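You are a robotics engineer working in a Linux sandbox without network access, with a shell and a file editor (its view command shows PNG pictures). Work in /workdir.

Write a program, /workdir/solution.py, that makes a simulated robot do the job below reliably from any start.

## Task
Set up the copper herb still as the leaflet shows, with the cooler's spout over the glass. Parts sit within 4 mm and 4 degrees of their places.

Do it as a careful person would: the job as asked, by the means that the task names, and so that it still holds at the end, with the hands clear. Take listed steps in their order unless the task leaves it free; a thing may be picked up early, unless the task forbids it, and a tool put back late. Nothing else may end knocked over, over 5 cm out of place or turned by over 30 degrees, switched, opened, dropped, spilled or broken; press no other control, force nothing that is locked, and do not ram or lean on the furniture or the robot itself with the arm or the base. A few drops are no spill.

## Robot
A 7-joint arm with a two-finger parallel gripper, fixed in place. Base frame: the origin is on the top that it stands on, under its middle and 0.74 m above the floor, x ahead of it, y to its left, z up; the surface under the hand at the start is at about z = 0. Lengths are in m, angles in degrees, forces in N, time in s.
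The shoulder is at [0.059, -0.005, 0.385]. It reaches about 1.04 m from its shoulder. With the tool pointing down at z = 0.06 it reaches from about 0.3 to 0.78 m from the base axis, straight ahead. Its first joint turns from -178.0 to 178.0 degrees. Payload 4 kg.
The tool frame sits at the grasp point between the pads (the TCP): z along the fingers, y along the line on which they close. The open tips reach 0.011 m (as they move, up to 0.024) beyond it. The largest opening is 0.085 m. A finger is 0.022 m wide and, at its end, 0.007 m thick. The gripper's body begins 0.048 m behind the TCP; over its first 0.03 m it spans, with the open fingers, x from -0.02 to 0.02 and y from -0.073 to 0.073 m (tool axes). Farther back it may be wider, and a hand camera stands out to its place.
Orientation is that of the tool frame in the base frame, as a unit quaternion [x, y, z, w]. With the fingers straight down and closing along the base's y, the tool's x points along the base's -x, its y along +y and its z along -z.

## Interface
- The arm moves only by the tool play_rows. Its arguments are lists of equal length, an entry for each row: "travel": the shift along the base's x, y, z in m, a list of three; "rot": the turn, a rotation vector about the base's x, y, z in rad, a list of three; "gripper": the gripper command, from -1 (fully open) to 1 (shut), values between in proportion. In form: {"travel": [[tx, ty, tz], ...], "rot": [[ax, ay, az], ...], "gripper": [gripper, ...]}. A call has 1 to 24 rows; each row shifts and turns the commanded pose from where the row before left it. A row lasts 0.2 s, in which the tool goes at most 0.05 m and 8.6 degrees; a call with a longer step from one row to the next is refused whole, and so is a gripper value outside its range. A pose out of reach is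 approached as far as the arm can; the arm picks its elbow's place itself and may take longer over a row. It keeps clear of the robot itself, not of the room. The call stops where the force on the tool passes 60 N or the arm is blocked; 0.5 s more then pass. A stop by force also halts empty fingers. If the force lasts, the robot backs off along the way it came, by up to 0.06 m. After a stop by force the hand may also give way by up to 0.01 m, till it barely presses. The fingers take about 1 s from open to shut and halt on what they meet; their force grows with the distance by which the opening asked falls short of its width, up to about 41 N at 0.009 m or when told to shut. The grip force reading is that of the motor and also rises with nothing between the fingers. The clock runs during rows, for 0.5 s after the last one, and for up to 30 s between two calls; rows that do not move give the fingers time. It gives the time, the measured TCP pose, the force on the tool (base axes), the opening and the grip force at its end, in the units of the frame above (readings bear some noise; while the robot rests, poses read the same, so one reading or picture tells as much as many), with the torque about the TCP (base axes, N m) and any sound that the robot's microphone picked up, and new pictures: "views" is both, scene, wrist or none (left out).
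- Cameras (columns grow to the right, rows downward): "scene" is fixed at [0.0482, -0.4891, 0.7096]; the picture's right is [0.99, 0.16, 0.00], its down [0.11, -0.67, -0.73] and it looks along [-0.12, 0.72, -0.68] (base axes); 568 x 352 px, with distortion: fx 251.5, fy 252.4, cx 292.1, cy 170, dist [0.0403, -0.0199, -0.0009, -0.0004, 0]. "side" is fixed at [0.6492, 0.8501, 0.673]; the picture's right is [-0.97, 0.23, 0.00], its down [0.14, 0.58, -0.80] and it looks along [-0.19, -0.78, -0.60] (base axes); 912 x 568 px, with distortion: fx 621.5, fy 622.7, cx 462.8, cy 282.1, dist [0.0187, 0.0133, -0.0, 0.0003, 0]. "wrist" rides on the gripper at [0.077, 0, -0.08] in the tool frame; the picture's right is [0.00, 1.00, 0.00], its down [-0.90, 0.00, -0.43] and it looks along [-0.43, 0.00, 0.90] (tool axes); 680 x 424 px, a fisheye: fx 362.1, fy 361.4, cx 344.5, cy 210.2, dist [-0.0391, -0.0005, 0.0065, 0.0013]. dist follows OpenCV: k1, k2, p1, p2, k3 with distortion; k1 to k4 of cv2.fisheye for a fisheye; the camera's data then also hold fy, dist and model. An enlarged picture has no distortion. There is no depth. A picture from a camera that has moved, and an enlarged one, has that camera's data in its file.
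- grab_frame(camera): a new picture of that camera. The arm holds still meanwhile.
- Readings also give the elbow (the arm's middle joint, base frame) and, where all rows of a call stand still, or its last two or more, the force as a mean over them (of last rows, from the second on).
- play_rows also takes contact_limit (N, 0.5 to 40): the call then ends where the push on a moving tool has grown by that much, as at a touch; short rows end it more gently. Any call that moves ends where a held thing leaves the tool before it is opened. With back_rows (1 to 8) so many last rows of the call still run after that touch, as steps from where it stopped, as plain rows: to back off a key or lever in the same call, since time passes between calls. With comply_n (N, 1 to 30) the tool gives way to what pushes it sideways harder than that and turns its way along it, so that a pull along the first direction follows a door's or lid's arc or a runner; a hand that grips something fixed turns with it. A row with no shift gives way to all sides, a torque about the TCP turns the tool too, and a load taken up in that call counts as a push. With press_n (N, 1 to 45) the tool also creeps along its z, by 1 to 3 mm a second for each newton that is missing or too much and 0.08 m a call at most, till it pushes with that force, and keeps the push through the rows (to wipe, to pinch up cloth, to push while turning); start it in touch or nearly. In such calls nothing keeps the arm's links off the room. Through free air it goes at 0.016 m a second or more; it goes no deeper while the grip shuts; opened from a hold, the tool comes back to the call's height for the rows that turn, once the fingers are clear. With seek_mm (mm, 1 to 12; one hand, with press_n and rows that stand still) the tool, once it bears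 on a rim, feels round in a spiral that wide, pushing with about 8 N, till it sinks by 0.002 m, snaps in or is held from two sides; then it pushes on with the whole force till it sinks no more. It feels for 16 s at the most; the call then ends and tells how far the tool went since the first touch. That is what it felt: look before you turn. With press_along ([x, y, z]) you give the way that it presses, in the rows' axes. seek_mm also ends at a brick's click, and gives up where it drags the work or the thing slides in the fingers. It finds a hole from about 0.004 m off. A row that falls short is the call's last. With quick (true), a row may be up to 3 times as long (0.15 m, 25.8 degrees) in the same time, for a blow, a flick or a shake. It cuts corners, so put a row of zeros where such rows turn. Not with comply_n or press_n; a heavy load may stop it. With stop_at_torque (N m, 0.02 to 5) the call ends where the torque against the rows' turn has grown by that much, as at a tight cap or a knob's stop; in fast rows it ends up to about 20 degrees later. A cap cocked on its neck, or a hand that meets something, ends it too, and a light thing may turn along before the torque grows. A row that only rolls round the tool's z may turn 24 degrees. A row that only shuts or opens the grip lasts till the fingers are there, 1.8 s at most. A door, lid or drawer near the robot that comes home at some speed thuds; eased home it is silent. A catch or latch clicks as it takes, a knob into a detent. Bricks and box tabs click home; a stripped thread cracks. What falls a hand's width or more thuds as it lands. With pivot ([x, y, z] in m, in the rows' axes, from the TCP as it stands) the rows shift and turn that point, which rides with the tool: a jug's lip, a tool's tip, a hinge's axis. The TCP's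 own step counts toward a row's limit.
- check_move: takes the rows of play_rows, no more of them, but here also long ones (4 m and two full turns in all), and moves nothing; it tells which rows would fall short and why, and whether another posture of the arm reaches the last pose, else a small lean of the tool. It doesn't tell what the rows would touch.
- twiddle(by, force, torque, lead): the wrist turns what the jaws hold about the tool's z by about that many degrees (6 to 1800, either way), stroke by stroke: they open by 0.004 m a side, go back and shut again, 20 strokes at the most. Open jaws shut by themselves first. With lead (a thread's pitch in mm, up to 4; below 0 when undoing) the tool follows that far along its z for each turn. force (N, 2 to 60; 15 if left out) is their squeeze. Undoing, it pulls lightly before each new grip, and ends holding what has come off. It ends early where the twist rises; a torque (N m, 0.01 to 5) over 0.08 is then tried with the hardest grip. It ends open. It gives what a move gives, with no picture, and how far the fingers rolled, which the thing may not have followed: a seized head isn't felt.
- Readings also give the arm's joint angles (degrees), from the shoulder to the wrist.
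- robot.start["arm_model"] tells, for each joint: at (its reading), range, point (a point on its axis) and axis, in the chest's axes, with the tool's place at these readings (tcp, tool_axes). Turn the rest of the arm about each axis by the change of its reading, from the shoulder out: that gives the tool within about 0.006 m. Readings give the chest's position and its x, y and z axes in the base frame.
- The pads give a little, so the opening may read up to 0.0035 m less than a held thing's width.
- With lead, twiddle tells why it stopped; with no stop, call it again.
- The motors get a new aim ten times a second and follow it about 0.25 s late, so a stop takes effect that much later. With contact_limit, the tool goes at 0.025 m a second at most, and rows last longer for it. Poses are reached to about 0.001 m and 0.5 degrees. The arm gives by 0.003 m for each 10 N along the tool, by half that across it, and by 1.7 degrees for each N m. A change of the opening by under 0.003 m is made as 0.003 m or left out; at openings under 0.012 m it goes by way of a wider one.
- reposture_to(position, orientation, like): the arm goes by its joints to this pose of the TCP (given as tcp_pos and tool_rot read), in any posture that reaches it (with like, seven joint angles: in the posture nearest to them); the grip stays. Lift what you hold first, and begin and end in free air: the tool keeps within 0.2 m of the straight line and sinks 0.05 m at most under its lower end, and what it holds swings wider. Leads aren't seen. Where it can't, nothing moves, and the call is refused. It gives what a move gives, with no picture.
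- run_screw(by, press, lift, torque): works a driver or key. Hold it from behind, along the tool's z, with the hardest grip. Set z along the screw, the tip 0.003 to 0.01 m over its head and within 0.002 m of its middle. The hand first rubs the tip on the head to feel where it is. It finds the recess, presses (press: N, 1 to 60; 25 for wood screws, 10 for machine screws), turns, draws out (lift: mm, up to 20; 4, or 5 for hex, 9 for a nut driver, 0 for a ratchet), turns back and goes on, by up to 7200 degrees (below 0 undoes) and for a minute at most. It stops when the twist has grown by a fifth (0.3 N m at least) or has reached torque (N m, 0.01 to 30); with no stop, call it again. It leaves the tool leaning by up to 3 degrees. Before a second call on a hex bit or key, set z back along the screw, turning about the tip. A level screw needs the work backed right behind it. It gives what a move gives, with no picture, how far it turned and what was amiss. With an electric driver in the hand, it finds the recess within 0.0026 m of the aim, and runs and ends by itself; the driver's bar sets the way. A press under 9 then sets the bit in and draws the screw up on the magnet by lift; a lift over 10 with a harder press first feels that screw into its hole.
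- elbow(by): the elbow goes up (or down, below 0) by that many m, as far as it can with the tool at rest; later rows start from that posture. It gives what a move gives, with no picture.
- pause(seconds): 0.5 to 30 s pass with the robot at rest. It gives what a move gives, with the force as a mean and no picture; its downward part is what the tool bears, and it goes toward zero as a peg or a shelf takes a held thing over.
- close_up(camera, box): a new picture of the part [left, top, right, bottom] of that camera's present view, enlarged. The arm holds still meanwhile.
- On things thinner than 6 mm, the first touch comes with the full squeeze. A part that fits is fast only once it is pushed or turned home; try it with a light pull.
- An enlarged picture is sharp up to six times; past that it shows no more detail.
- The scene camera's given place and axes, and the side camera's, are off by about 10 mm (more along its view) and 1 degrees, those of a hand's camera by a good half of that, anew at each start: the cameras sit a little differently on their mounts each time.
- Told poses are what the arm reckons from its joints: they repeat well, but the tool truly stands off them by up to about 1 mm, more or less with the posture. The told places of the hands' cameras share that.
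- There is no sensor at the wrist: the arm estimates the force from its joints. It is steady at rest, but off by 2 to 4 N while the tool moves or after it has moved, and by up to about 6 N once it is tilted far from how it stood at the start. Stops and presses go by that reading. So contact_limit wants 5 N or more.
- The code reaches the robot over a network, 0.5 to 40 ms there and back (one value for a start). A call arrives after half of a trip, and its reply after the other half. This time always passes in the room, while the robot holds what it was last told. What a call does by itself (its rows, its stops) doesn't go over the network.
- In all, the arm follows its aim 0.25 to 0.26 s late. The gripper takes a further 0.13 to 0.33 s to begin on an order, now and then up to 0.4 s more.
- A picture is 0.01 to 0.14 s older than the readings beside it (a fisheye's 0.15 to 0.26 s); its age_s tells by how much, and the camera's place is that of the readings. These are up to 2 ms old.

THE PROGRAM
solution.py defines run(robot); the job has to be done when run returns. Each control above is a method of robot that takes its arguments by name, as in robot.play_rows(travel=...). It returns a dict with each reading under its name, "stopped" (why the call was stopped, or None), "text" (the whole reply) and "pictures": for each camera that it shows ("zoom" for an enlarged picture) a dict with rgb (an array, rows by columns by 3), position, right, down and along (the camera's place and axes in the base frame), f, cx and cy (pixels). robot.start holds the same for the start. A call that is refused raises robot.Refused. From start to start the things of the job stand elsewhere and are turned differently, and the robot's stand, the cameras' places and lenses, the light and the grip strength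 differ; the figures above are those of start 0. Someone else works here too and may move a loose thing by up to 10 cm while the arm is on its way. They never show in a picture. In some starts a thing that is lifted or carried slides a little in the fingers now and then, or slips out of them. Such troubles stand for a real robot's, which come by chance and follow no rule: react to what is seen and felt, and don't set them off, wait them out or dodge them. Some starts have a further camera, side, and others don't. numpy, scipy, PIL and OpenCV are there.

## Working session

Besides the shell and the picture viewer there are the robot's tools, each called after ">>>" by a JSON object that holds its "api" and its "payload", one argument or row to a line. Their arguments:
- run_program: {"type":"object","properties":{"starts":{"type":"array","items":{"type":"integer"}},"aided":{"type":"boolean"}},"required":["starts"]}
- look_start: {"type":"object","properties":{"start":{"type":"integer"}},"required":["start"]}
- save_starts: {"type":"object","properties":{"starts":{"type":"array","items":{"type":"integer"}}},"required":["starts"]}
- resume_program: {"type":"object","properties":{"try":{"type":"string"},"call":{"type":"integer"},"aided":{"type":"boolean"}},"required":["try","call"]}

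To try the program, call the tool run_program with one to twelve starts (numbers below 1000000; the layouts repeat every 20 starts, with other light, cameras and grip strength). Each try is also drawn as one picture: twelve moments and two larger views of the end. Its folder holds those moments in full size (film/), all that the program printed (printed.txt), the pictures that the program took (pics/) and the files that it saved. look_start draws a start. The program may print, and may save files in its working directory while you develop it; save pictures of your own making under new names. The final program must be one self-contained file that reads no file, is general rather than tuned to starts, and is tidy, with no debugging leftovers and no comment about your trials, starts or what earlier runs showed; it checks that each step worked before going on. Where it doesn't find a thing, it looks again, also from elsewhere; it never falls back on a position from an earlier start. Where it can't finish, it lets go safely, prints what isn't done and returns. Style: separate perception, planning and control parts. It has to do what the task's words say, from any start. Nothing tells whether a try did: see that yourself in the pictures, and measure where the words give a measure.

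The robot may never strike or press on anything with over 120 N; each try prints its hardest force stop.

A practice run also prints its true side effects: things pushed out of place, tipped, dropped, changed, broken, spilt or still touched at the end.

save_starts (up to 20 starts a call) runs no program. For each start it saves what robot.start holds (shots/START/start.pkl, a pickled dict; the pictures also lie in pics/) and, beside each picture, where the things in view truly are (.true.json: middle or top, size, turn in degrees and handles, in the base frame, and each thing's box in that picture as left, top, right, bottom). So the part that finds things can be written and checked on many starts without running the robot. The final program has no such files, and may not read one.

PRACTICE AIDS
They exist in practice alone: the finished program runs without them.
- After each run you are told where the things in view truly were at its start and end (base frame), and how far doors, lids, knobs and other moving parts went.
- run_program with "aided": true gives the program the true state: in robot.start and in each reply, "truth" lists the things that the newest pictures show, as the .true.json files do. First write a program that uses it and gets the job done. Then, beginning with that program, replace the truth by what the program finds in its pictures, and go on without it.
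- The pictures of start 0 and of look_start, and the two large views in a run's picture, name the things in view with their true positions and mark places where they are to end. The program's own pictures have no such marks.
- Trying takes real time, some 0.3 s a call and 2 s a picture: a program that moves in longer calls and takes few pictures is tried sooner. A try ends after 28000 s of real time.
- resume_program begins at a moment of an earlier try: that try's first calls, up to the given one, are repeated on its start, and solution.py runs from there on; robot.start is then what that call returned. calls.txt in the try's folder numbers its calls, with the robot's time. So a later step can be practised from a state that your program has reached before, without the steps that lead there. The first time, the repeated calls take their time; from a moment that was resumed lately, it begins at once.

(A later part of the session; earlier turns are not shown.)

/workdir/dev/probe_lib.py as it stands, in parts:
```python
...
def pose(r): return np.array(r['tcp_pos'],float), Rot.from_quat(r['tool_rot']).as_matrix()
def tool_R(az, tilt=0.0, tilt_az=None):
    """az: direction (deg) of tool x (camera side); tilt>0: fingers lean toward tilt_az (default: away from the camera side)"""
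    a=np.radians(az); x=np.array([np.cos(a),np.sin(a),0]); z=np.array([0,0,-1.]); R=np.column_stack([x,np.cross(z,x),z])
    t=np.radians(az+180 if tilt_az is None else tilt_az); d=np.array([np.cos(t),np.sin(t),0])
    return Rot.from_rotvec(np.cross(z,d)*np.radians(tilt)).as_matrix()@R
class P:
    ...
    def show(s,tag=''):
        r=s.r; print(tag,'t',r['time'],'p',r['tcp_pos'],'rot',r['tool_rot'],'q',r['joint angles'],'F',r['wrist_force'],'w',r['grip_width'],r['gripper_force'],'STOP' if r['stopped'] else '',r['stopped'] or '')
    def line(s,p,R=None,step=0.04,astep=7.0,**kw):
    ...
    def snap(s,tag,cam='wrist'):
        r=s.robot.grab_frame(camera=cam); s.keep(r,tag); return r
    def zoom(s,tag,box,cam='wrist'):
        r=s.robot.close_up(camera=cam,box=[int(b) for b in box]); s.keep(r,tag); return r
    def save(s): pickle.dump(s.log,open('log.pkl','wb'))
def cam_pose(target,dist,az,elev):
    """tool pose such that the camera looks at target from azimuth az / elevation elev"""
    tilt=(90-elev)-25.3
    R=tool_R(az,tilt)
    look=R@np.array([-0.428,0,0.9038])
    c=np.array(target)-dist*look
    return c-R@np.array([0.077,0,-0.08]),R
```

```bash
cd /workdir; cat > dev/mont.py <<'E'
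import sys, cv2, numpy as np, os
def montage(ims, cols, scale=1.0, labels=None):
    h=max(i.shape[0] for i in ims); w=max(i.shape[1] for i in ims); out=[]
    for k,i in enumerate(ims):
        c=np.zeros((h,w,3),np.uint8); c[:i.shape[0],:i.shape[1]]=i
        if labels: cv2.putText(c,str(labels[k]),(5,22),0,0.7,(255,0,255),2)
        out.append(c)
    while len(out)%cols: out.append(np.zeros_like(out[0]))
    m=np.vstack([np.hstack(out[i:i+cols]) for i in range(0,len(out),cols)])
    return m if scale==1 else cv2.resize(m,None,fx=scale,fy=scale,interpolation=cv2.INTER_AREA)
if __name__=='__main__':
    out,cols,scale=sys.argv[1],int(sys.argv[2]),float(sys.argv[3]); fs=sys.argv[4:]
    cv2.imwrite(out,montage([cv2.imread(f) for f in fs],cols,scale,[os.path.basename(f)[:-4] for f in fs]),[1,92])
E
cd runs/003_start0/pics; python3 ../../../dev/mont.py ../../../v/a.jpg 2 1 002_wrist.png 007_wrist.png 027_wrist.png 044_wrist.png 055_zoom.png 051_wrist.png
```

```text
(no output)
```

View /workdir/v/a.jpg

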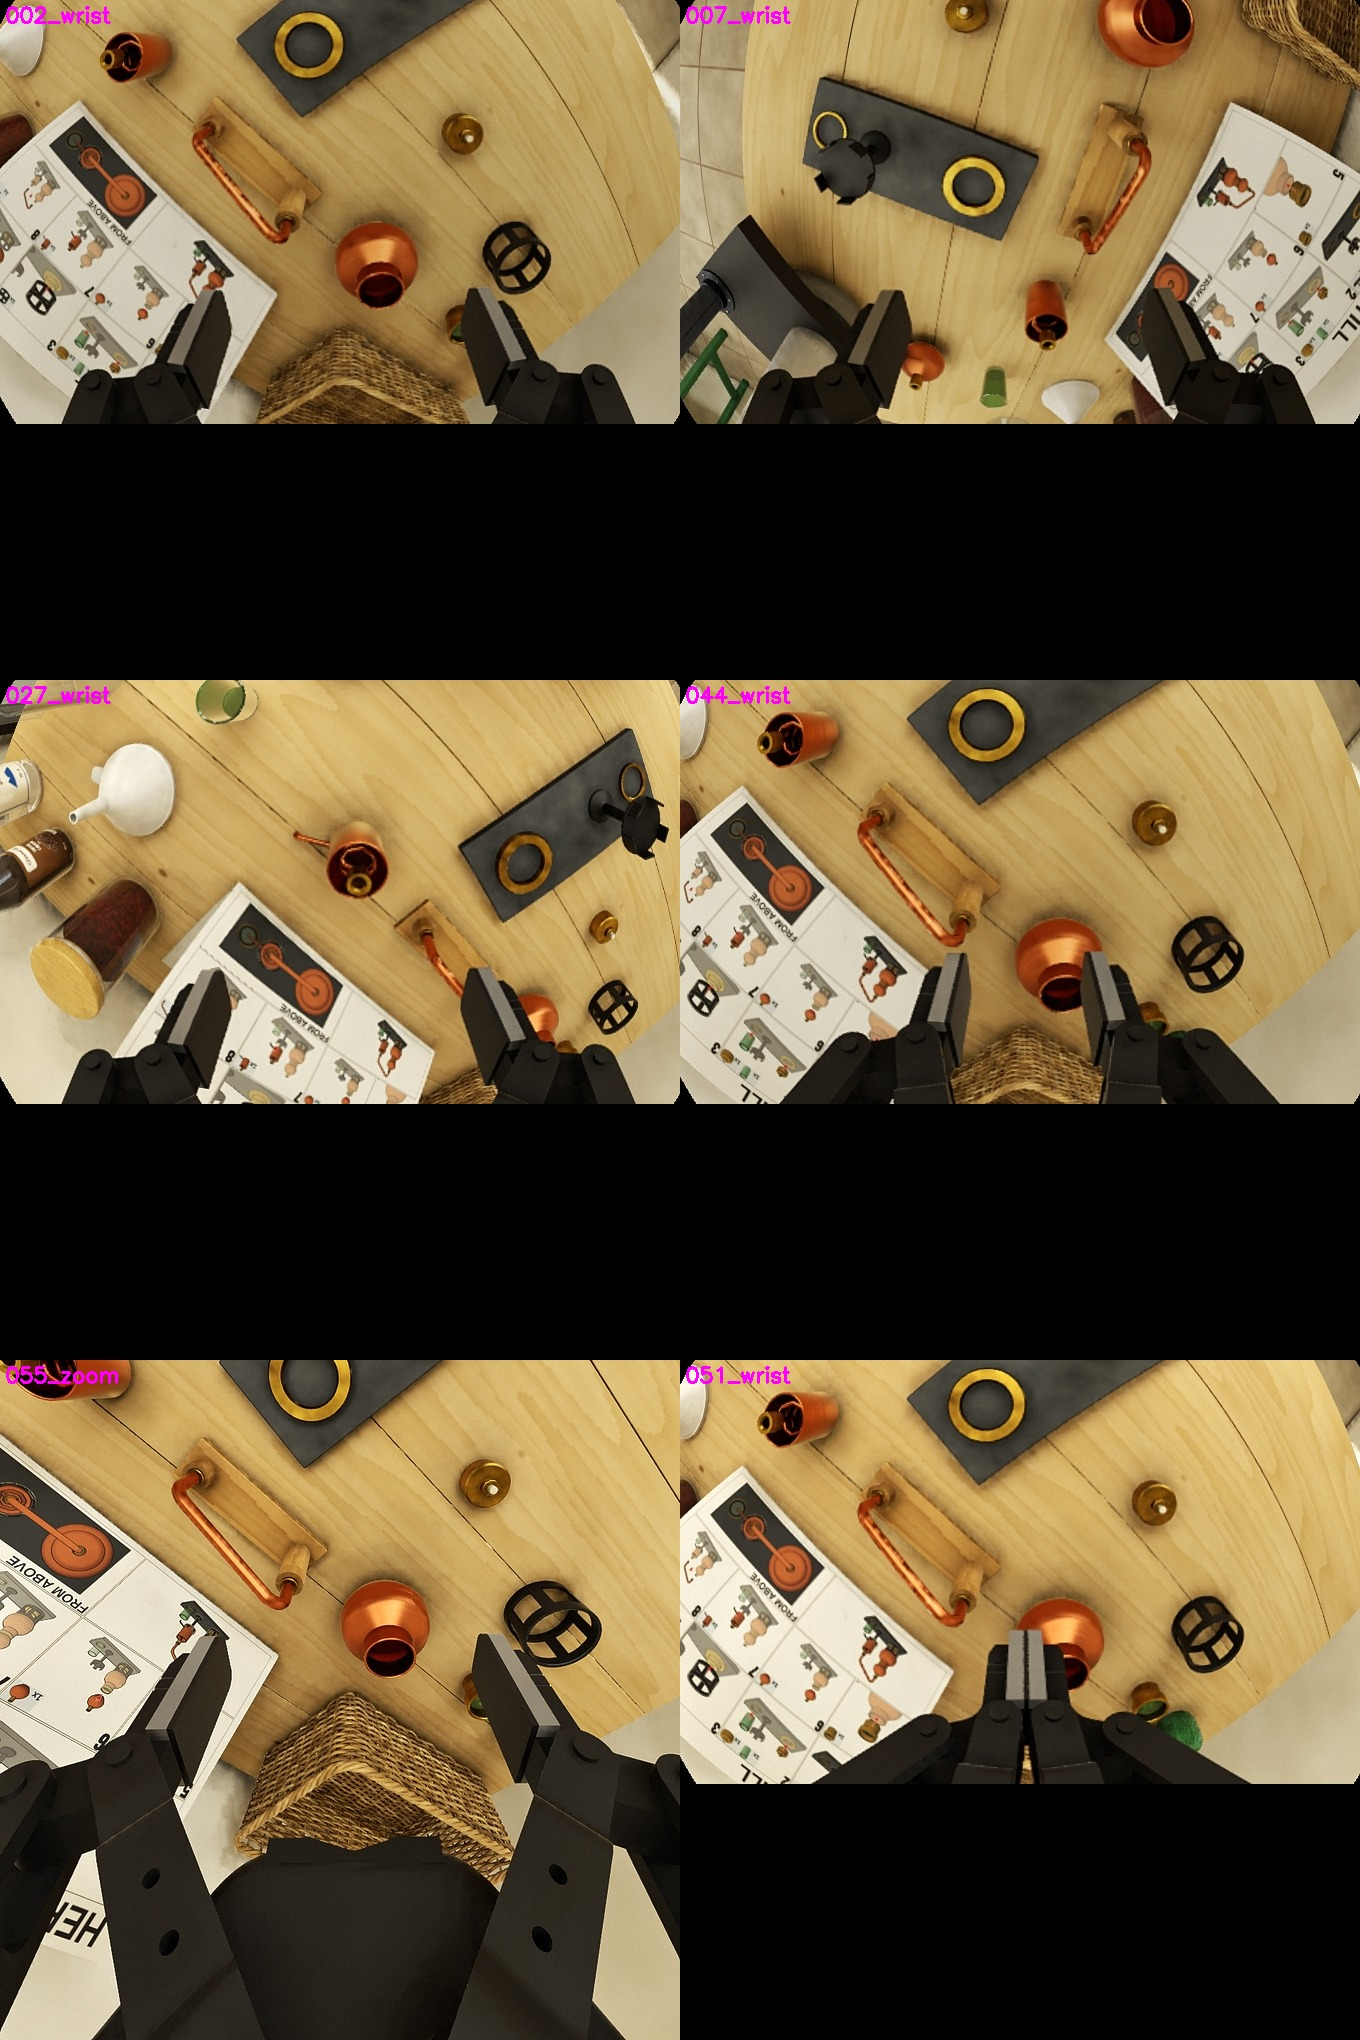

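```bash
cd /workdir; cat > dev/t_mount.py <<'E'
import pickle, numpy as np
from scipy.spatial.transform import Rotation as Rot
np.set_printoptions(precision=4,suppress=True,linewidth=200)
for s in range(20):
    st=pickle.load(open(f'shots/{s}/start.pkl','rb')); p=st['pictures']['wrist']
    R=Rot.from_quat(st['tool_rot']).as_matrix()
    print(s,R.T@(p['position']-st['tcp_pos']),R.T@p['right'],R.T@p['along'],p['f'],p['fy'],p['cx'],p['cy'],p['dist'],st['joint angles'])
L=pickle.load(open('runs/003_start0/log.pkl','rb'))
A=[]
for e in L:
    if e['cam']!='wrist': continue
    p=e['pic'];R=Rot.from_quat(e['rot']).as_matrix(); A.append(np.r_[R.T@(p['position']-e['tcp']),R.T@p['right'],R.T@p['along']])
print(np.mean(A,0),np.std(A,0))
E
python3 dev/t_mount.py
cat > dev/cal0.py <<'E'
import pickle, numpy as np, cv2, sys, time
from scipy.spatial.transform import Rotation as Rot
from scipy.optimize import least_squares
np.set_printoptions(precision=4,suppress=True,linewidth=200)
def rays(p,uv):
    x=(uv[:,0]-p['cx'])/p['f']; y=(uv[:,1]-p['cy'])/p.get('fy',p['f'])
    if p.get('model')=='fisheye':
        td=np.hypot(x,y); t=td.copy(); k=p['dist']
        for _ in range(8): t=td/(1+k[0]*t**2+k[1]*t**4+k[2]*t**6+k[3]*t**8)
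        s=np.sin(t)/np.maximum(td,1e-9); return np.c_[x*s,y*s,np.cos(t)]
    d=np.c_[x,y,np.ones_like(x)]; return d/np.linalg.norm(d,axis=1)[:,None]
def calib(E,verbose=True,free_pp=False):
    sift=cv2.SIFT_create(1500,contrastThreshold=0.015); F=[]
    for e in E:
        g=cv2.cvtColor(e['rgb'],cv2.COLOR_RGB2GRAY); m=np.full(g.shape,255,np.uint8); m[280:,:]=0
        k,d=sift.detectAndCompute(g,m); F.append((np.array([a.pt for a in k])-0.25,d))
    Rs=np.array([np.column_stack([e['pic'][k] for k in('right','down','along')]) for e in E]); Ps=np.array([e['pic']['position'] for e in E])
    I,J,UA,UB=[],[],[],[]
    bf=cv2.BFMatcher()
    for i in range(len(E)):
        for j in range(i+1,len(E)):
            if np.linalg.norm(Ps[i]-Ps[j])<0.03: continue
            m=[a for a,b in bf.knnMatch(F[i][1],F[j][1],k=2) if a.distance<0.75*b.distance]
            for a in m: I.append(i);J.append(j);UA.append(F[i][0][a.queryIdx]);UB.append(F[j][0][a.trainIdx])
    I,J,UA,UB=map(np.array,(I,J,UA,UB)); p=E[0]['pic']
    def geo(x):
        o=x[6:8] if free_pp else np.zeros(2)
        A=rays(p,UA-o);B=rays(p,UB-o)
        dR=Rot.from_rotvec(x[:3]).as_matrix(); R=Rs@dR; Pp=Ps+Rs@x[3:6]
        a=np.einsum('nij,nj->ni',R[I],A); b=np.einsum('nij,nj->ni',R[J],B); t=Pp[J]-Pp[I]
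        n=np.cross(a,b); nn=np.linalg.norm(n,axis=1); gap=(t*n).sum(1)/nn
        da=(np.cross(t,b)*n).sum(1)/nn**2; db=(np.cross(t,a)*n).sum(1)/nn**2
        return gap/np.hypot(da,db)*p['f'], Pp[I]+a*da[:,None],da,db
    x=np.zeros(8 if free_pp else 6)
    r,X,da,db=geo(x); ok=(abs(r)<15)&(da>0.1)&(db>0.1)&(da<1.2)
    for sc,th in((3,6),(1,2),(0.4,1.2),(0.3,1.0)):
        s=least_squares(lambda x:geo(x)[0][ok],x,loss='cauchy',f_scale=sc,x_scale=[.01]*3+[.005]*3+[1]*(len(x)-6)); x=s.x
        r,X,da,db=geo(x); ok=(abs(r)<th)&(da>0.1)&(db>0.1)&(da<1.2)
    if verbose:
        z=X[ok,2]; print(len(E),'views',ok.sum(),'of',len(ok),'rms',r[ok].std(),'rot deg',np.degrees(x[:3]),'t mm',x[3:6]*1e3,x[6:],'table z',np.median(z[abs(z)<0.005])*1e3)
    return x,X[ok]
if __name__=='__main__':
    L=pickle.load(open(sys.argv[1],'rb')); E=[e for e in L if e['cam']=='wrist' and not e['tag'].startswith('g')]
    t=time.time();calib(E); print(time.time()-t); calib(E,free_pp=True); calib(E[:9]); calib(E[2:5]+E[9:11]); calib(E[7:]); calib(E[::2]); calib(E[1::2])
E
python3 dev/cal0.py runs/003_start0/log.pkl
```

```text
0 [ 0.076   0.0004 -0.0799] [-0.0011  1.     -0.0003] [-0.428  -0.0002  0.9038] 362.1 361.4 344.5 210.2 [-0.0391 -0.0005  0.0065  0.0013] [-10.4, 35.4, -48.8, 82.1, 26.9, 74.6, 139.8]
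1 [ 0.0775  0.0012 -0.0801] [ 0.0005  1.     -0.0001] [-0.4303  0.0003  0.9027] 362.1 361.4 344.5 210.2 [-0.0391 -0.0005  0.0065  0.0013] [31.1, 30.3, 54.0, 96.0, -26.2, 67.4, -150.5]
2 [ 0.0763  0.0009 -0.0802] [ 0.0004  1.     -0.0013] [-0.4288  0.0014  0.9034] 362.1 361.4 344.5 210.2 [-0.0391 -0.0005  0.0065  0.0013] [-63.8, 21.0, 4.7, 92.7, -1.9, 66.3, -111.1]
3 [ 0.0773  0.0008 -0.0803] [-0.0006  1.      0.0007] [-0.4299 -0.0009  0.9028] 362.1 361.4 344.5 210.2 [-0.0391 -0.0005  0.0065  0.0013] [12.6, 34.4, 49.8, 87.7, -27.2, 70.6, -138.6]
4 [ 0.0777  0.0005 -0.08  ] [0.0016 1.     0.0007] [-0.4296  0.      0.9031] 362.1 361.4 344.5 210.2 [-0.0391 -0.0005  0.0065  0.0013] [28.1, 26.1, -13.2, 93.3, 6.7, 61.3, 137.0]
5 [ 0.0765 -0.0011 -0.0801] [-0.0001  1.      0.0001] [-0.4305 -0.      0.9026] 362.1 361.4 344.5 210.2 [-0.0391 -0.0005  0.0065  0.0013] [46.6, 30.3, -0.1, 83.0, 0.0, 66.7, 133.2]
6 [ 0.076  -0.0004 -0.0799] [-0.0012  1.      0.0004] [-0.4318 -0.0009  0.902 ] 362.1 361.4 344.5 210.2 [-0.0391 -0.0005  0.0065  0.0013] [29.2, 21.3, -12.8, 97.4, 5.2, 61.9, 136.4]
7 [ 0.0778  0.0003 -0.0801] [-0.002   1.     -0.0002] [-0.4303 -0.0007  0.9027] 362.1 361.4 344.5 210.2 [-0.0391 -0.0005  0.0065  0.0013] [19.6, 30.7, 48.1, 82.6, -23.1, 76.8, -150.2]
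8 [ 0.0778 -0.0002 -0.0799] [-0.0011  1.      0.0019] [-0.4307 -0.0022  0.9025] 362.1 361.4 344.5 210.2 [-0.0391 -0.0005  0.0065  0.0013] [-46.3, 26.8, 4.8, 80.8, -2.3, 72.4, -128.8]
9 [ 0.0768  0.0009 -0.0802] [ 0.0014  1.     -0.0024] [-0.4306  0.0027  0.9026] 362.1 361.4 344.5 210.2 [-0.0391 -0.0005  0.0065  0.0013] [44.7, 30.7, -9.1, 81.5, 5.0, 68.0, 125.4]
10 [ 0.0769  0.0012 -0.0804] [0.0028 1.     0.0018] [-0.43   -0.0004  0.9029] 362.1 361.4 344.5 210.2 [-0.0391 -0.0005  0.0065  0.0013] [5.3, 34.4, -32.5, 87.2, 19.7, 64.1, 138.0]
11 [ 0.0768 -0.0008 -0.0793] [ 0.      1.     -0.0008] [-0.4309  0.0007  0.9024] 362.1 361.4 344.5 210.2 [-0.0391 -0.0005  0.0065  0.0013] [14.2, 35.0, 44.4, 90.7, -26.3, 65.1, -143.8]
12 [ 0.0756  0.0001 -0.0803] [-0.0015  1.      0.0001] [-0.4298 -0.0007  0.9029] 362.1 361.4 344.5 210.2 [-0.0391 -0.0005  0.0065  0.0013] [21.5, 18.4, -19.8, 100.4, 6.9, 62.4, 136.4]
13 [ 0.0759 -0.0006 -0.08  ] [-0.0015  1.      0.0016] [-0.4289 -0.0021  0.9034] 362.1 361.4 344.5 210.2 [-0.0391 -0.0005  0.0065  0.0013] [-35.5, 20.6, 8.8, 98.9, -3.7, 60.6, -134.4]
14 [ 0.0779 -0.0005 -0.08  ] [ 0.0005  1.     -0.0018] [-0.4307  0.0019  0.9025] 362.1 361.4 344.5 210.2 [-0.0391 -0.0005  0.0065  0.0013] [-63.4, 32.8, 4.5, 90.2, -2.9, 57.0, -111.3]
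15 [ 0.077   0.001  -0.0801] [-0.0004  1.      0.0003] [-0.4309 -0.0005  0.9024] 362.1 361.4 344.5 210.2 [-0.0391 -0.0005  0.0065  0.0013] [25.0, 22.5, -15.6, 103.0, 7.1, 55.4, 136.6]
16 [ 0.077   0.0011 -0.0803] [0.0015 1.     0.0015] [-0.4317 -0.0006  0.9021] 362.1 361.4 344.5 210.2 [-0.0391 -0.0005  0.0065  0.0013] [58.2, 30.1, -7.8, 92.8, 4.6, 57.4, 112.5]
17 [ 0.0774  0.0011 -0.0799] [-0.0023  1.     -0.0002] [-0.4302 -0.0008  0.9027] 362.1 361.4 344.5 210.2 [-0.0391 -0.0005  0.0065  0.0013] [49.9, 21.8, -8.4, 107.0, 3.9, 51.4, 119.8]
18 [ 0.0761  0.0008 -0.0804] [0.0003 1.     0.0013] [-0.4318 -0.0009  0.9019] 362.1 361.4 344.5 210.2 [-0.0391 -0.0005  0.0065  0.0013] [-3.1, 37.9, -39.1, 85.8, 25.2, 65.4, 139.2]
19 [ 0.0774  0.0009 -0.0803] [0.0011 1.     0.0006] [-0.4288 -0.      0.9034] 362.1 361.4 344.5 210.2 [-0.0391 -0.0005  0.0065  0.0013] [-38.3, 22.1, 5.3, 98.2, -2.4, 59.8, -135.7]
[ 0.0762  0.0004 -0.08   -0.0007  1.     -0.0002 -0.4285 -0.0001  0.9035] [0.0007 0.0004 0.0002 0.0005 0.     0.0011 0.0015 0.0009 0.0007]
15 views 2593 of 6693 rms 0.4450669157702046 rot deg [-0.1799  0.0911  0.4697] t mm [-0.2796 -6.1489 -8.6137] [] table z 0.7701090905490315
1.8635318279266357
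15 views 2577 of 6693 rms 0.44013376268194676 rot deg [-0.3576  0.098   0.4175] t mm [-0.3483 -5.5937 -8.5241] [-0.089   1.4572] table z 0.3704430104966572
9 views 1298 of 2659 rms 0.42493572641130195 rot deg [-0.0154 -0.6947  1.5356] t mm [   4.3359   39.2871 -102.032 ] [] table z 3.470564679365906
5 views 143 of 525 rms 0.4646604435813115 rot deg [-0.0964  0.4955  0.7469] t mm [ -3.5667 -27.137   37.1303] [] table z 1.254633946793593
8 views 560 of 1598 rms 0.35689978781700055 rot deg [-0.3829 -0.0136  0.4703] t mm [-0.588  -7.7835 -6.4176] [] table z -0.8848201732505889
8 views 394 of 1236 rms 0.45410959390442274 rot deg [-0.1666 -0.083   0.5721] t mm [  1.9381  -6.7056 -11.7081] [] table z 1.1302370797270922
7 views 669 of 1624 rms 0.4113185083357221 rot deg [-0.1545  0.0548  0.3731] t mm [ 0.2972 -5.826  -8.3774] [] table z 1.327522290040406
```

```bash
cd /workdir; cat > dev/t_mount.py <<'E'
import pickle, numpy as np
from scipy.spatial.transform import Rotation as Rot
np.set_printoptions(precision=2,suppress=True,linewidth=200)
L=pickle.load(open('runs/003_start0/log.pkl','rb'))
a=np.arcsin(0.43)
M=np.column_stack([[0,1,0],[-np.cos(a),0,-np.sin(a)],[-np.sin(a),0,np.cos(a)]])
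for e in L:
    if e['cam']!='wrist': continue
    p=e['pic'];R=Rot.from_quat(e['rot']).as_matrix(); C=np.column_stack([p[k] for k in('right','down','along')]); R2=C@M.T
    print(e['tag'],e['tcp'],(p['position']-e['tcp']-R2@[0.0768,0,-0.08])*1e3,np.degrees(Rot.from_matrix(R2@R.T).as_rotvec()),p['age_s'])
E
python3 dev/t_mount.py
```

```text
start [0.5226, 0.1497, 0.3407] [ 0.62  0.34 -0.27] [ 0.02  0.13 -0.06] 0.202
a [0.4998, 0.1003, 0.3398] [ 0.55  0.09 -0.05] [-0.02  0.15 -0.03] 0.218
az120 [0.4998, 0.1007, 0.3396] [0.74 0.25 0.25] [0.08 0.11 0.01] 0.218
az60 [0.5003, 0.1, 0.34] [ 0.65  0.35 -0.  ] [-0.02  0.11  0.  ] 0.217
az0 [0.5003, 0.0992, 0.3404] [0.7  0.55 0.21] [ 0.03  0.19 -0.03] 0.217
az60 [0.4998, 0.0999, 0.3404] [0.68 0.61 0.1 ] [-0.02  0.11 -0.  ] 0.206
az120 [0.4999, 0.0999, 0.34] [ 0.43  0.74 -0.15] [ 0.1   0.09 -0.06] 0.206
az180 [0.5003, 0.0998, 0.3405] [ 0.59  0.56 -0.13] [ 0.05  0.03 -0.06] 0.206
az240 [0.5001, 0.0999, 0.3392] [ 0.91  0.2  -0.3 ] [-0.08 -0.01 -0.03] 0.205
t [0.5013, -0.1492, 0.339] [0.43 0.29 0.23] [ 0.03  0.05 -0.06] 0.197
t [0.3494, -0.15, 0.3003] [ 0.48  0.46 -0.23] [ 0.21  0.14 -0.07] 0.227
t [0.35, 0.099, 0.3004] [ 0.94  0.46 -0.24] [ 0.08  0.17 -0.03] 0.211
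t [0.6501, 0.1994, 0.2493] [ 0.78  0.33 -0.1 ] [0.08 0.07 0.02] 0.228
tilt [0.55, 0.1007, 0.3005] [ 1.07  0.35 -0.25] [ 0.06  0.13 -0.03] 0.21
tilt [0.4503, 0.1003, 0.2994] [ 0.56  0.55 -0.17] [ 0.05  0.06 -0.02] 0.209
g-0.75 [0.4996, 0.1002, 0.2998] [ 0.98  0.59 -0.12] [ 0.01  0.17 -0.06] 0.196
g-0.5 [0.4996, 0.1002, 0.2998] [ 0.97  0.59 -0.13] [ 0.01  0.18 -0.06] 0.225
g0 [0.4996, 0.1002, 0.2998] [ 0.97  0.59 -0.13] [ 0.01  0.18 -0.06] 0.222
g0.5 [0.4996, 0.1002, 0.2998] [ 0.97  0.59 -0.13] [ 0.01  0.18 -0.06] 0.219
g0.9 [0.4996, 0.1002, 0.2998] [ 0.97  0.59 -0.13] [ 0.01  0.18 -0.06] 0.215
g1 [0.4996, 0.1002, 0.2998] [ 0.97  0.59 -0.13] [ 0.01  0.18 -0.06] 0.224
g-1 [0.4996, 0.1002, 0.2997] [ 0.97  0.59 -0.14] [ 0.01  0.07 -0.06] 0.223
```

```bash
cd /workdir
cat >> dev/probe_lib.py <<'E'
class Kin:
    def __init__(s,st):
        m=st['arm_model']; o=np.array(st['chest position']); s.at=np.radians(m['at']); s.lim=np.radians(m['range'])
        s.pt=np.array(m['point'])+o; s.ax=np.array(m['axis']); s.ax/=np.linalg.norm(s.ax,axis=1)[:,None]
        s.tcp=np.array(m['tcp'])+o; s.R=np.array(m['tool_axes']).T
    def fk(s,q):
        R=np.eye(3); t=np.zeros(3); pts=[];axs=[]
        for p,a,d in zip(s.pt,s.ax,q-s.at):
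            pts.append(R@p+t); axs.append(R@a)
            Q=Rot.from_rotvec(a*d).as_matrix(); t=t+R@(p-Q@p); R=R@Q
        return R@s.tcp+t,R@s.R,np.array(pts),np.array(axs)
    def ik(s,p,R,q):
        q=q.copy()
        for i in range(60):
            pp,RR,pts,axs=s.fk(q); e=np.r_[p-pp,0.3*Rot.from_matrix(R@RR.T).as_rotvec()]
            if np.linalg.norm(e)<5e-4: return q
            J=np.vstack([np.cross(axs,pp-pts).T,0.3*axs.T]); dq=J.T@np.linalg.solve(J@J.T+1e-4*np.eye(6),e)
            q=np.clip(q+dq*min(1,0.3/abs(dq).max()),s.lim[:,0]+0.05,s.lim[:,1]-0.05)
        return None
def box_for(pic,X,rad):
    v=np.array(X)-pic['position']; c=np.array([v@pic[k] for k in('right','down','along')]); d=np.linalg.norm(c)
    if pic.get('model')=='fisheye':
        t=np.arccos(c[2]/d); u=c[:2]/np.hypot(*c[:2])*t*(1+pic['dist'][0]*t*t)
    else: u=c[:2]/c[2]
    u=u*pic['f']+[pic['cx'],pic['cy']]; h=rad/d*pic['f']
    H,W=pic['rgb'].shape[:2]
    return [max(0,u[0]-h),max(0,u[1]-h),min(W,u[0]+h),min(H,u[1]+h)]
def polar_move(s,p,az,tilt,**kw):
    """tilt as in tool_R; interpolate in cylindrical coordinates, tool azimuth relative to the bearing"""
    p0,R0=pose(s.r); S=np.array([0.06,0,0]); wrap=lambda a:(a+180)%360-180
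    y=R0[:,1]; az0=np.degrees(np.arctan2(y[1],y[0]))+90; a=np.radians(az0); t0=np.degrees(np.arcsin(-R0[:,2]@[np.cos(a),np.sin(a),0]))
    def cyl(p): v=p-S; return np.array([np.hypot(v[0],v[1]),np.degrees(np.arctan2(v[1],v[0])),v[2]])
    c0,c1=cyl(p0),cyl(np.array(p)); j7=s.r['joint angles'][6]; r0=j7+wrap(az0-c0[1]-j7); r1=wrap(az-c1[1])
    n=int(max(1,np.ceil(max(np.linalg.norm(np.array(p)-p0)*1.3/0.04,(abs(r1-r0+c1[1]-c0[1])+abs(tilt-t0))/7))))
    T=[];W=[];pp,RR=p0,R0
    for i in range(1,n+1):
        f=i/n;c=c0+(c1-c0)*f;b=np.radians(c[1]); q=S+[c[0]*np.cos(b),c[0]*np.sin(b),c[2]]; R=tool_R(c[1]+r0+(r1-r0)*f,t0+(tilt-t0)*f)
        T.append((q-pp).tolist()); W.append(Rot.from_matrix(R@RR.T).as_rotvec().tolist()); pp,RR=q,R
    for i in range(0,n,24):
        s.r=s.robot.play_rows(travel=T[i:i+24],rot=W[i:i+24],gripper=[s.g]*len(T[i:i+24]),**kw)
    return np.linalg.norm(pose(s.r)[0]-p)
E
python3 - <<'E'
import pickle, numpy as np
exec(open('dev/probe_lib.py').read())
np.set_printoptions(precision=4,suppress=True,linewidth=200)
for s in (0,1,2,5,10,19):
    st=pickle.load(open(f'shots/{s}/start.pkl','rb')); k=Kin(st); p,R,pts,axs=k.fk(np.zeros(7))
    print(s,st['chest position'],p,R.ravel().round(2),pts.ravel(),axs.ravel().round(2), st['arm_model']['range'])
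E
```

```text
0 [0.0001, -0.0001, 0.3849] [0.06   0.0011 1.4295] [-1. -0.  0.  0. -1. -0.  0. -0.  1.] [ 0.0601 -0.0001  0.2566  0.0601 -0.0055  0.3849  0.06   -0.0118  0.5953  0.06   -0.0055  0.8057  0.0601  0.0009  1.0141  0.0601  0.0011  1.12    0.0601  0.0012  1.2875] [ 0.  0.  1.  0.  1.  0. -0. -0. -1.  0.  1.  0. -0.  0. -1.  0.  1.  0. -0.  0. -1.] [[-175.0, 175.0], [-126.0, 126.0], [-175.0, 175.0], [2.0, 145.0], [-175.0, 175.0], [-117.0, 117.0], [-175.0, 175.0]]
1 [0.0, -0.0, 0.3849] [0.06   0.0014 1.4296] [-1. -0. -0.  0. -1.  0. -0.  0.  1.] [ 0.06    0.      0.2566  0.06   -0.0054  0.3849  0.06   -0.0118  0.5953  0.06   -0.0054  0.8057  0.06    0.0011  1.0142  0.0599  0.0011  1.1201  0.0599  0.0013  1.2876] [ 0.  0.  1. -0.  1.  0. -0.  0. -1. -0.  1.  0.  0. -0. -1.  0.  1. -0.  0. -0. -1.] [[-175.0, 175.0], [-126.0, 126.0], [-175.0, 175.0], [2.0, 145.0], [-175.0, 175.0], [-117.0, 117.0], [-175.0, 175.0]]
2 [-0.0002, 0.0001, 0.3848] [0.0598 0.0015 1.4293] [-1. -0.  0.  0. -1.  0.  0.  0.  1.] [ 0.0598  0.0001  0.2565  0.0598 -0.0053  0.3848  0.0598 -0.0116  0.5952  0.0598 -0.0052  0.8055  0.0597  0.0011  1.014   0.0598  0.0012  1.1198  0.0597  0.0015  1.2872] [ 0.  0.  1.  0.  1.  0.  0. -0. -1.  0.  1. -0.  0. -0. -1.  0.  1.  0. -0. -0. -1.] [[-175.0, 175.0], [-126.0, 126.0], [-175.0, 175.0], [2.0, 145.0], [-175.0, 175.0], [-117.0, 117.0], [-175.0, 175.0]]
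5 [0.0, 0.0001, 0.3848] [0.06   0.0015 1.4294] [-1. -0. -0.  0. -1.  0. -0.  0.  1.] [ 0.06    0.0001  0.2565  0.06   -0.0053  0.3848  0.06   -0.0116  0.5952  0.06   -0.0053  0.8056  0.06    0.0011  1.014   0.06    0.0013  1.1199  0.06    0.0015  1.2873] [ 0.  0.  1.  0.  1.  0. -0. -0. -1.  0.  1.  0. -0. -0. -1.  0.  1. -0.  0. -0. -1.] [[-175.0, 175.0], [-126.0, 126.0], [-175.0, 175.0], [2.0, 145.0], [-175.0, 175.0], [-117.0, 117.0], [-175.0, 175.0]]
10 [-0.0001, 0.0001, 0.3847] [0.0598 0.0015 1.4294] [-1.  0. -0. -0. -1. -0. -0. -0.  1.] [ 0.0599  0.0001  0.2564  0.0599 -0.0053  0.3847  0.0599 -0.0116  0.5952  0.0599 -0.0052  0.8055  0.0599  0.0011  1.0141  0.0599  0.0013  1.1199  0.0598  0.0015  1.2874] [ 0.  0.  1. -0.  1.  0. -0. -0. -1. -0.  1.  0.  0.  0. -1. -0.  1. -0.  0.  0. -1.] [[-175.0, 175.0], [-126.0, 126.0], [-175.0, 175.0], [2.0, 145.0], [-175.0, 175.0], [-117.0, 117.0], [-175.0, 175.0]]
19 [0.0, -0.0002, 0.3849] [0.0598 0.0012 1.4296] [-1. -0. -0.  0. -1.  0. -0.  0.  1.] [ 0.06   -0.0002  0.2566  0.06   -0.0055  0.3849  0.06   -0.012   0.5953  0.0599 -0.0056  0.8057  0.0599  0.0008  1.0142  0.0599  0.001   1.1201  0.0599  0.0012  1.2876] [ 0.  0.  1.  0.  1.  0.  0.  0. -1. -0.  1.  0.  0.  0. -1.  0.  1.  0.  0. -0. -1.] [[-175.0, 175.0], [-126.0, 126.0], [-175.0, 175.0], [2.0, 145.0], [-175.0, 175.0], [-117.0, 117.0], [-175.0, 175.0]]
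```

```bash
cd /workdir; cat dev/probe_lib.py > solution.py; cat >> solution.py <<'E'
def run(robot):
    s=P(robot); K=Kin(robot.start); T={t['name']:t for t in robot.start['truth']}
    B=np.array(T['still base']['centre']); b=np.degrees(np.arctan2(B[1],B[0]-0.06)); wrap=lambda a:(a+180)%360-180
    def at(r,bb,z): return np.array([0.06+r*np.cos(np.radians(bb)),r*np.sin(np.radians(bb)),z])
    for r,db,z,rho,tilt in ((0.45,0,0.32,-90,0),(0.45,0,0.32,0,0),(0.45,0,0.32,90,0),(0.55,0,0.30,0,-35),(0.35,0,0.3,0,15),(0.45,20,0.3,-90,15),(0.45,-20,0.3,90,15),(0.45,-10,0.3,-90,-30),(0.45,10,0.3,90,-30)):
        e=polar_move(s,at(r,b+db,z),b+db+rho,tilt); s.show('cal %.4f'%e); r=s.snap('cal'); T.update({t['name']:t for t in r['truth']})
    items=[]
    for n,t in T.items():
        c=np.array(t['centre'])
        if n=='still base':
            u=np.array([np.cos(np.radians(t['yaw'])),np.sin(np.radians(t['yaw'])),0]); c[2]=0
            items+=[('bigring',c-0.088*u+[0,0,0.015],0.06),('cradle',c+0.048*u+[0,0,0.065],0.08),('smallring',c+0.11*u+[0,0,0.015],0.05)]
        elif n in('spirit burner','iron pot stand','copper still pot','herb basket','copper onion dome','liqueur glass','copper cooler','swan neck pipe'):
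            items.append((n,c,0.68*max(t['size'])))
    for n,c,rad in items:
        bb=np.degrees(np.arctan2(c[1],c[0]-0.06))
        if np.hypot(*c[:2])<0.3: continue
        used=[]
        for elev,dist in((32,0.29),(50,0.26),(85,0.25),(115,0.27)):
            best=None
            for rho in range(-150,151,30):
                p,R=cam_pose(c,dist,bb+rho,elev); tilt=90-elev-25.3
                if p[2]<0.165 or np.hypot(p[0]-0.03,p[1]-0.1)<0.3: continue
                L=np.array(T['leaflet']['centre']) if 'leaflet' in T else np.array([9,9,0])
                if min(np.linalg.norm((p-k*R[:,2]+j*R[:,0]-L)[:2]) for k in(0,0.1,0.2,0.3) for j in (0,0.1))<0.27: continue
                b2=np.arctan2(p[1],p[0]-0.06); q=K.ik(p,R,np.array([b2,0.5,0,1.6,0,1.0,np.radians(wrap(bb+rho-np.degrees(b2)))]))
                if q is None or abs(wrap(bb+rho-np.degrees(b2)))>150 or q[3]>2.4 or abs(q[5])>1.9 or abs(q[2])>1.2 or abs(q[6])>2.8: continue
                sc=min([abs(wrap(rho-u)) for u in used]+[90])-abs(rho)*0.1
                if best is None or sc>best[0]: best=(sc,rho,p,tilt)
            if best is None: print(n,elev,'none'); continue
            _,rho,p,tilt=best; used.append(rho)
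            p0,R0=pose(s.r)
            if p0[2]<0.27: s.line([p0[0],p0[1],0.27])
            e=polar_move(s,np.array([p[0],p[1],max(p[2],0.27)]),bb+rho,tilt)
            if e<0.01: s.line(p)
            s.show(f'{n} {elev} {e:.4f}'); r=s.snap(n); s.zoom(n,box_for(r['pictures']['wrist'],c,rad))
    s.save()
E
```

```text
(no output)
```

>>> {"api": "run_program", "payload": {
  "starts": [3,16],
  "aided": true
}}

```text
start 3: the program crashed; ended at 153 s after 106 calls; force stops 0; side effects: none; picture: runs/004_start3/film.png
truly, at the start (base frame, m): still base middle [0.429, -0.228, 0.058], turned 35.0 degrees; spirit burner middle [0.431, -0.008, 0.02], turned -43.0 degrees; iron pot stand middle [0.317, 0.062, 0.029], turned 100.0 degrees; copper still pot middle [0.532, 0.072, 0.047], turned -55.0 degrees; herb basket middle [0.366, 0.2, 0.022], turned 147.0 degrees; copper onion dome middle [0.748, -0.403, 0.044], turned -125.0 degrees; liqueur glass middle [0.58, -0.282, 0.034], turned -156.0 degrees; copper cooler middle [0.758, -0.225, 0.053], turned -92.0 degrees; swan neck pipe middle [0.644, -0.098, 0.074], turned -60.0 degrees; pipe rest middle [0.644, -0.098, 0.04], turned -60.0 degrees; leaflet middle [0.809, 0.087, 0.133], turned -50.0 degrees
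truly, at the end (base frame, m): still base middle [0.429, -0.228, 0.058], turned 35.0 degrees; spirit burner middle [0.431, -0.008, 0.02], turned -43.0 degrees; iron pot stand middle [0.317, 0.062, 0.029], turned 100.0 degrees; copper still pot middle [0.532, 0.072, 0.047], turned -55.0 degrees; herb basket middle [0.366, 0.2, 0.022], turned 147.0 degrees; copper onion dome middle [0.748, -0.403, 0.044], turned -125.0 degrees; liqueur glass middle [0.58, -0.282, 0.034], turned -156.0 degrees; copper cooler middle [0.758, -0.225, 0.053], turned -92.0 degrees; swan neck pipe middle [0.644, -0.098, 0.074], turned -60.0 degrees; pipe rest middle [0.644, -0.098, 0.04], turned -60.0 degrees; measuring jug middle [1.061, -0.453, 0.073], turned 25.0 degrees; funnel middle [1.011, -0.29, 0.063], turned -25.0 degrees
0643, 0.1741] rot [0.727, -0.626, -0.215, -0.184] q [-55.2, 79.8, -80.7, 78.0, -134.9, -77.5, 83.0] F [1.0, 0.9, -1.8] w 0.0853 0.0  
copper still pot 50 0.0412 t 101.3 p [0.5326, 0.1041, 0.2697] rot [0.847, 0.507, -0.134, 0.083] q [-11.6, 73.8, -95.4, 75.6, -105.6, -117.2, 175.5] F [1.0, 2.7, -0.8] w 0.0853 0.0  
copper still pot 85 0.0017 t 109.5 p [0.5289, 0.0948, 0.1935] rot [0.745, -0.643, 0.133, 0.117] q [-9.3, 58.3, -62.4, 92.8, -113.8, -83.2, 27.8] F [-0.2, 1.3, 0.0] w 0.0853 0.0  
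copper still pot 115 0.0008 t 114.8 p [0.4681, 0.1511, 0.1817] rot [0.815, -0.392, 0.385, 0.185] q [20.2, 62.0, -51.4, 109.8, -97.5, -96.5, 12.2] F [-1.4, 3.8, -1.3] w 0.0853 0.0  
herb basket 32 none
herb basket 50 none
herb basket 85 0.0008 t 120.8 p [0.3461, 0.2103, 0.1703] rot [0.958, -0.227, 0.17, 0.039] q [7.8, 56.0, -72.6, 127.9, -100.1, -75.3, 24.8] F [-1.4, 2.4, -0.6] w 0.0853 0.1  
herb basket 115 none
copper onion dome 32 0.0011 t 131.3 p [0.6274, -0.4713, 0.1711] rot [-0.244, 0.928, 0.073, 0.271] q [-66.7, 84.9, -81.7, 35.3, -129.2, -74.7, 65.5] F [0.9, 1.2, -1.5] w 0.0853 0.1  
copper onion dome 50 0.1500 t 136.3 p [0.6291, -0.4649, 0.2694] rot [-0.331, 0.902, 0.091, 0.263] q [-52.3, 79.4, -83.2, 2.1, -129.8, -98.4, 85.0] F [0.6, 1.2, -0.1] w 0.0853 0.1  
copper onion dome 85 0.0691 t 142.8 p [0.6726, -0.4321, 0.2696] rot [0.598, 0.798, -0.04, 0.067] q [-33.6, 75.1, -52.6, 2.5, -122.6, -96.1, -41.3] F [1.1, 2.6, -1.8] w 0.0853 0.1  
copper onion dome 115 0.0140 t 152.1 p [0.6603, -0.4394, 0.2682] rot [-0.623, 0.723, -0.006, 0.3] q [-51.1, 80.2, -89.2, 4.9, -126.6, -95.6, 122.9] F [0.2, 2.2, -0.4] w 0.0853 0.2  
liqueur glass 32 none
Traceback (most recent call last):
  File "solution.py", line 116, in run
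    e=polar_move(s,np.array([p[0],p[1],max(p[2],0.27)]),bb+rho,tilt)
  File "solution.py", line 81, in polar_move
    s.r=s.robot.play_rows(travel=T[i:i+24],rot=W[i:i+24],gripper=[s.g]*len(T[i:i+24]),**kw)
        ~~~~~~~~~~~~~~~~~^^^^^^^^^^^^^^^^^^^^^^^^^^^^^^^^^^^^^^^^^^^^^^^^^^^^^^^^^^^^^^^^^^
Refused: row 1 steps farther than a row can; nothing moved

start 16: the program crashed; ended at 136 s after 94 calls; force stops 0; side effects: none; picture: runs/004_start16/film.png
truly, at the start (base frame, m): still base middle [0.567, 0.154, 0.058], turned 97.0 degrees; spirit burner middle [0.368, 0.163, 0.02], turned 161.0 degrees; iron pot stand middle [0.182, 0.274, 0.029], turned -93.0 degrees; copper still pot middle [0.323, 0.387, 0.047], turned -175.0 degrees; herb basket middle [0.191, 0.406, 0.022], turned -21.0 degrees; copper onion dome middle [0.858, 0.218, 0.044], turned -21.0 degrees; liqueur glass middle [0.741, 0.254, 0.034], turned 13.0 degrees; copper cooler middle [0.691, 0.445, 0.053], turned 95.0 degrees; swan neck pipe middle [0.533, 0.4, 0.074], turned 13.0 degrees; wicker basket middle [0.09, 0.61, 0.065], turned 2.0 degrees; ball of twine middle [0.01, 0.38, 0.035], turned 0.0 degrees; pipe rest middle [0.533, 0.4, 0.04], turned 13.0 degrees; leaflet middle [0.54, 0.649, 0.133], turned 4.0 degrees
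truly, at the end (base frame, m): still base middle [0.567, 0.154, 0.058], turned 97.0 degrees; spirit burner middle [0.368, 0.163, 0.02], turned 161.0 degrees; iron pot stand middle [0.182, 0.274, 0.029], turned -93.0 degrees; copper still pot middle [0.323, 0.387, 0.047], turned -175.0 degrees; herb basket middle [0.191, 0.406, 0.022], turned -21.0 degrees; copper onion dome middle [0.858, 0.218, 0.044], turned -21.0 degrees; liqueur glass middle [0.741, 0.254, 0.034], turned 13.0 degrees; copper cooler middle [0.691, 0.445, 0.053], turned 95.0 degrees; swan neck pipe middle [0.533, 0.4, 0.074], turned 13.0 degrees; funnel middle [0.97, 0.51, 0.063], turned 20.0 degrees; measuring jug middle [1.12, 0.43, 0.073], turned 70.0 degrees; pipe rest middle [0.533, 0.4, 0.04], turned 13.0 degrees; lid middle [0.88, 0.65, 0.167], turned 0.0 degrees
] rot [0.831, 0.541, -0.11, 0.069] q [25.7, 69.0, -79.3, 102.6, -121.5, -83.7, 124.4] F [0.4, 0.6, -0.3] w 0.0851 0.1  
iron pot stand 85 none
iron pot stand 115 none
copper still pot 32 0.0013 t 86.9 p [0.4611, 0.377, 0.1759] rot [0.958, -0.035, -0.286, -0.01] q [15.5, 80.5, -71.6, 44.2, -139.1, -100.3, 117.5] F [-0.8, 0.0, -1.1] w 0.0851 0.0  
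copper still pot 50 0.0152 t 92.3 p [0.3061, 0.4481, 0.2693] rot [0.601, 0.787, -0.084, 0.111] q [38.3, 75.3, -96.9, 69.0, -102.7, -117.5, 175.4] F [0.1, 1.1, 0.8] w 0.0851 0.1  
copper still pot 85 0.0011 t 101.0 p [0.3131, 0.4074, 0.194] rot [0.834, -0.522, 0.148, 0.096] q [40.6, 58.2, -54.2, 81.9, -126.3, -85.2, 12.1] F [0.3, 0.4, 0.6] w 0.0851 0.0  
copper still pot 115 0.0007 t 105.5 p [0.2384, 0.4448, 0.1807] rot [0.864, -0.266, 0.408, 0.126] q [74.8, 64.6, -34.3, 76.0, -119.0, -98.5, 21.0] F [0.5, 1.9, 1.7] w 0.0851 0.1  
herb basket 32 none
herb basket 50 none
herb basket 85 0.0008 t 112.3 p [0.183, 0.3843, 0.1688] rot [0.796, 0.579, 0.143, -0.105] q [28.4, 48.5, -65.2, 132.6, -83.5, -43.7, 89.1] F [-0.1, 0.2, -1.0] w 0.0851 0.1  
herb basket 115 none
copper onion dome 32 0.0015 t 123.2 p [0.8242, 0.084, 0.1726] rot [-0.586, 0.759, 0.17, 0.227] q [-12.7, 84.6, -70.4, 17.7, -141.8, -79.0, 74.7] F [0.5, -0.2, -0.6] w 0.0851 0.0  
copper onion dome 50 0.0015 t 129.7 p [0.7884, 0.2366, 0.1852] rot [0.128, 0.984, -0.013, 0.126] q [13.0, 72.3, -40.0, 31.0, -131.1, -73.4, -49.5] F [1.2, -0.2, -0.2] w 0.0851 0.0  
copper onion dome 85 0.0322 t 135.2 p [0.8069, 0.2252, 0.2697] rot [-0.609, 0.776, 0.022, 0.163] q [4.0, 70.2, -55.6, 25.0, -135.8, -77.0, 52.2] F [0.2, 0.4, -0.2] w 0.0851 0.1  
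Traceback (most recent call last):
  File "solution.py", line 116, in run
    e=polar_move(s,np.array([p[0],p[1],max(p[2],0.27)]),bb+rho,tilt)
  File "solution.py", line 81, in polar_move
    s.r=s.robot.play_rows(travel=T[i:i+24],rot=W[i:i+24],gripper=[s.g]*len(T[i:i+24]),**kw)
        ~~~~~~~~~~~~~~~~~^^^^^^^^^^^^^^^^^^^^^^^^^^^^^^^^^^^^^^^^^^^^^^^^^^^^^^^^^^^^^^^^^^
Refused: row 1 steps farther than a row can; nothing moved
```

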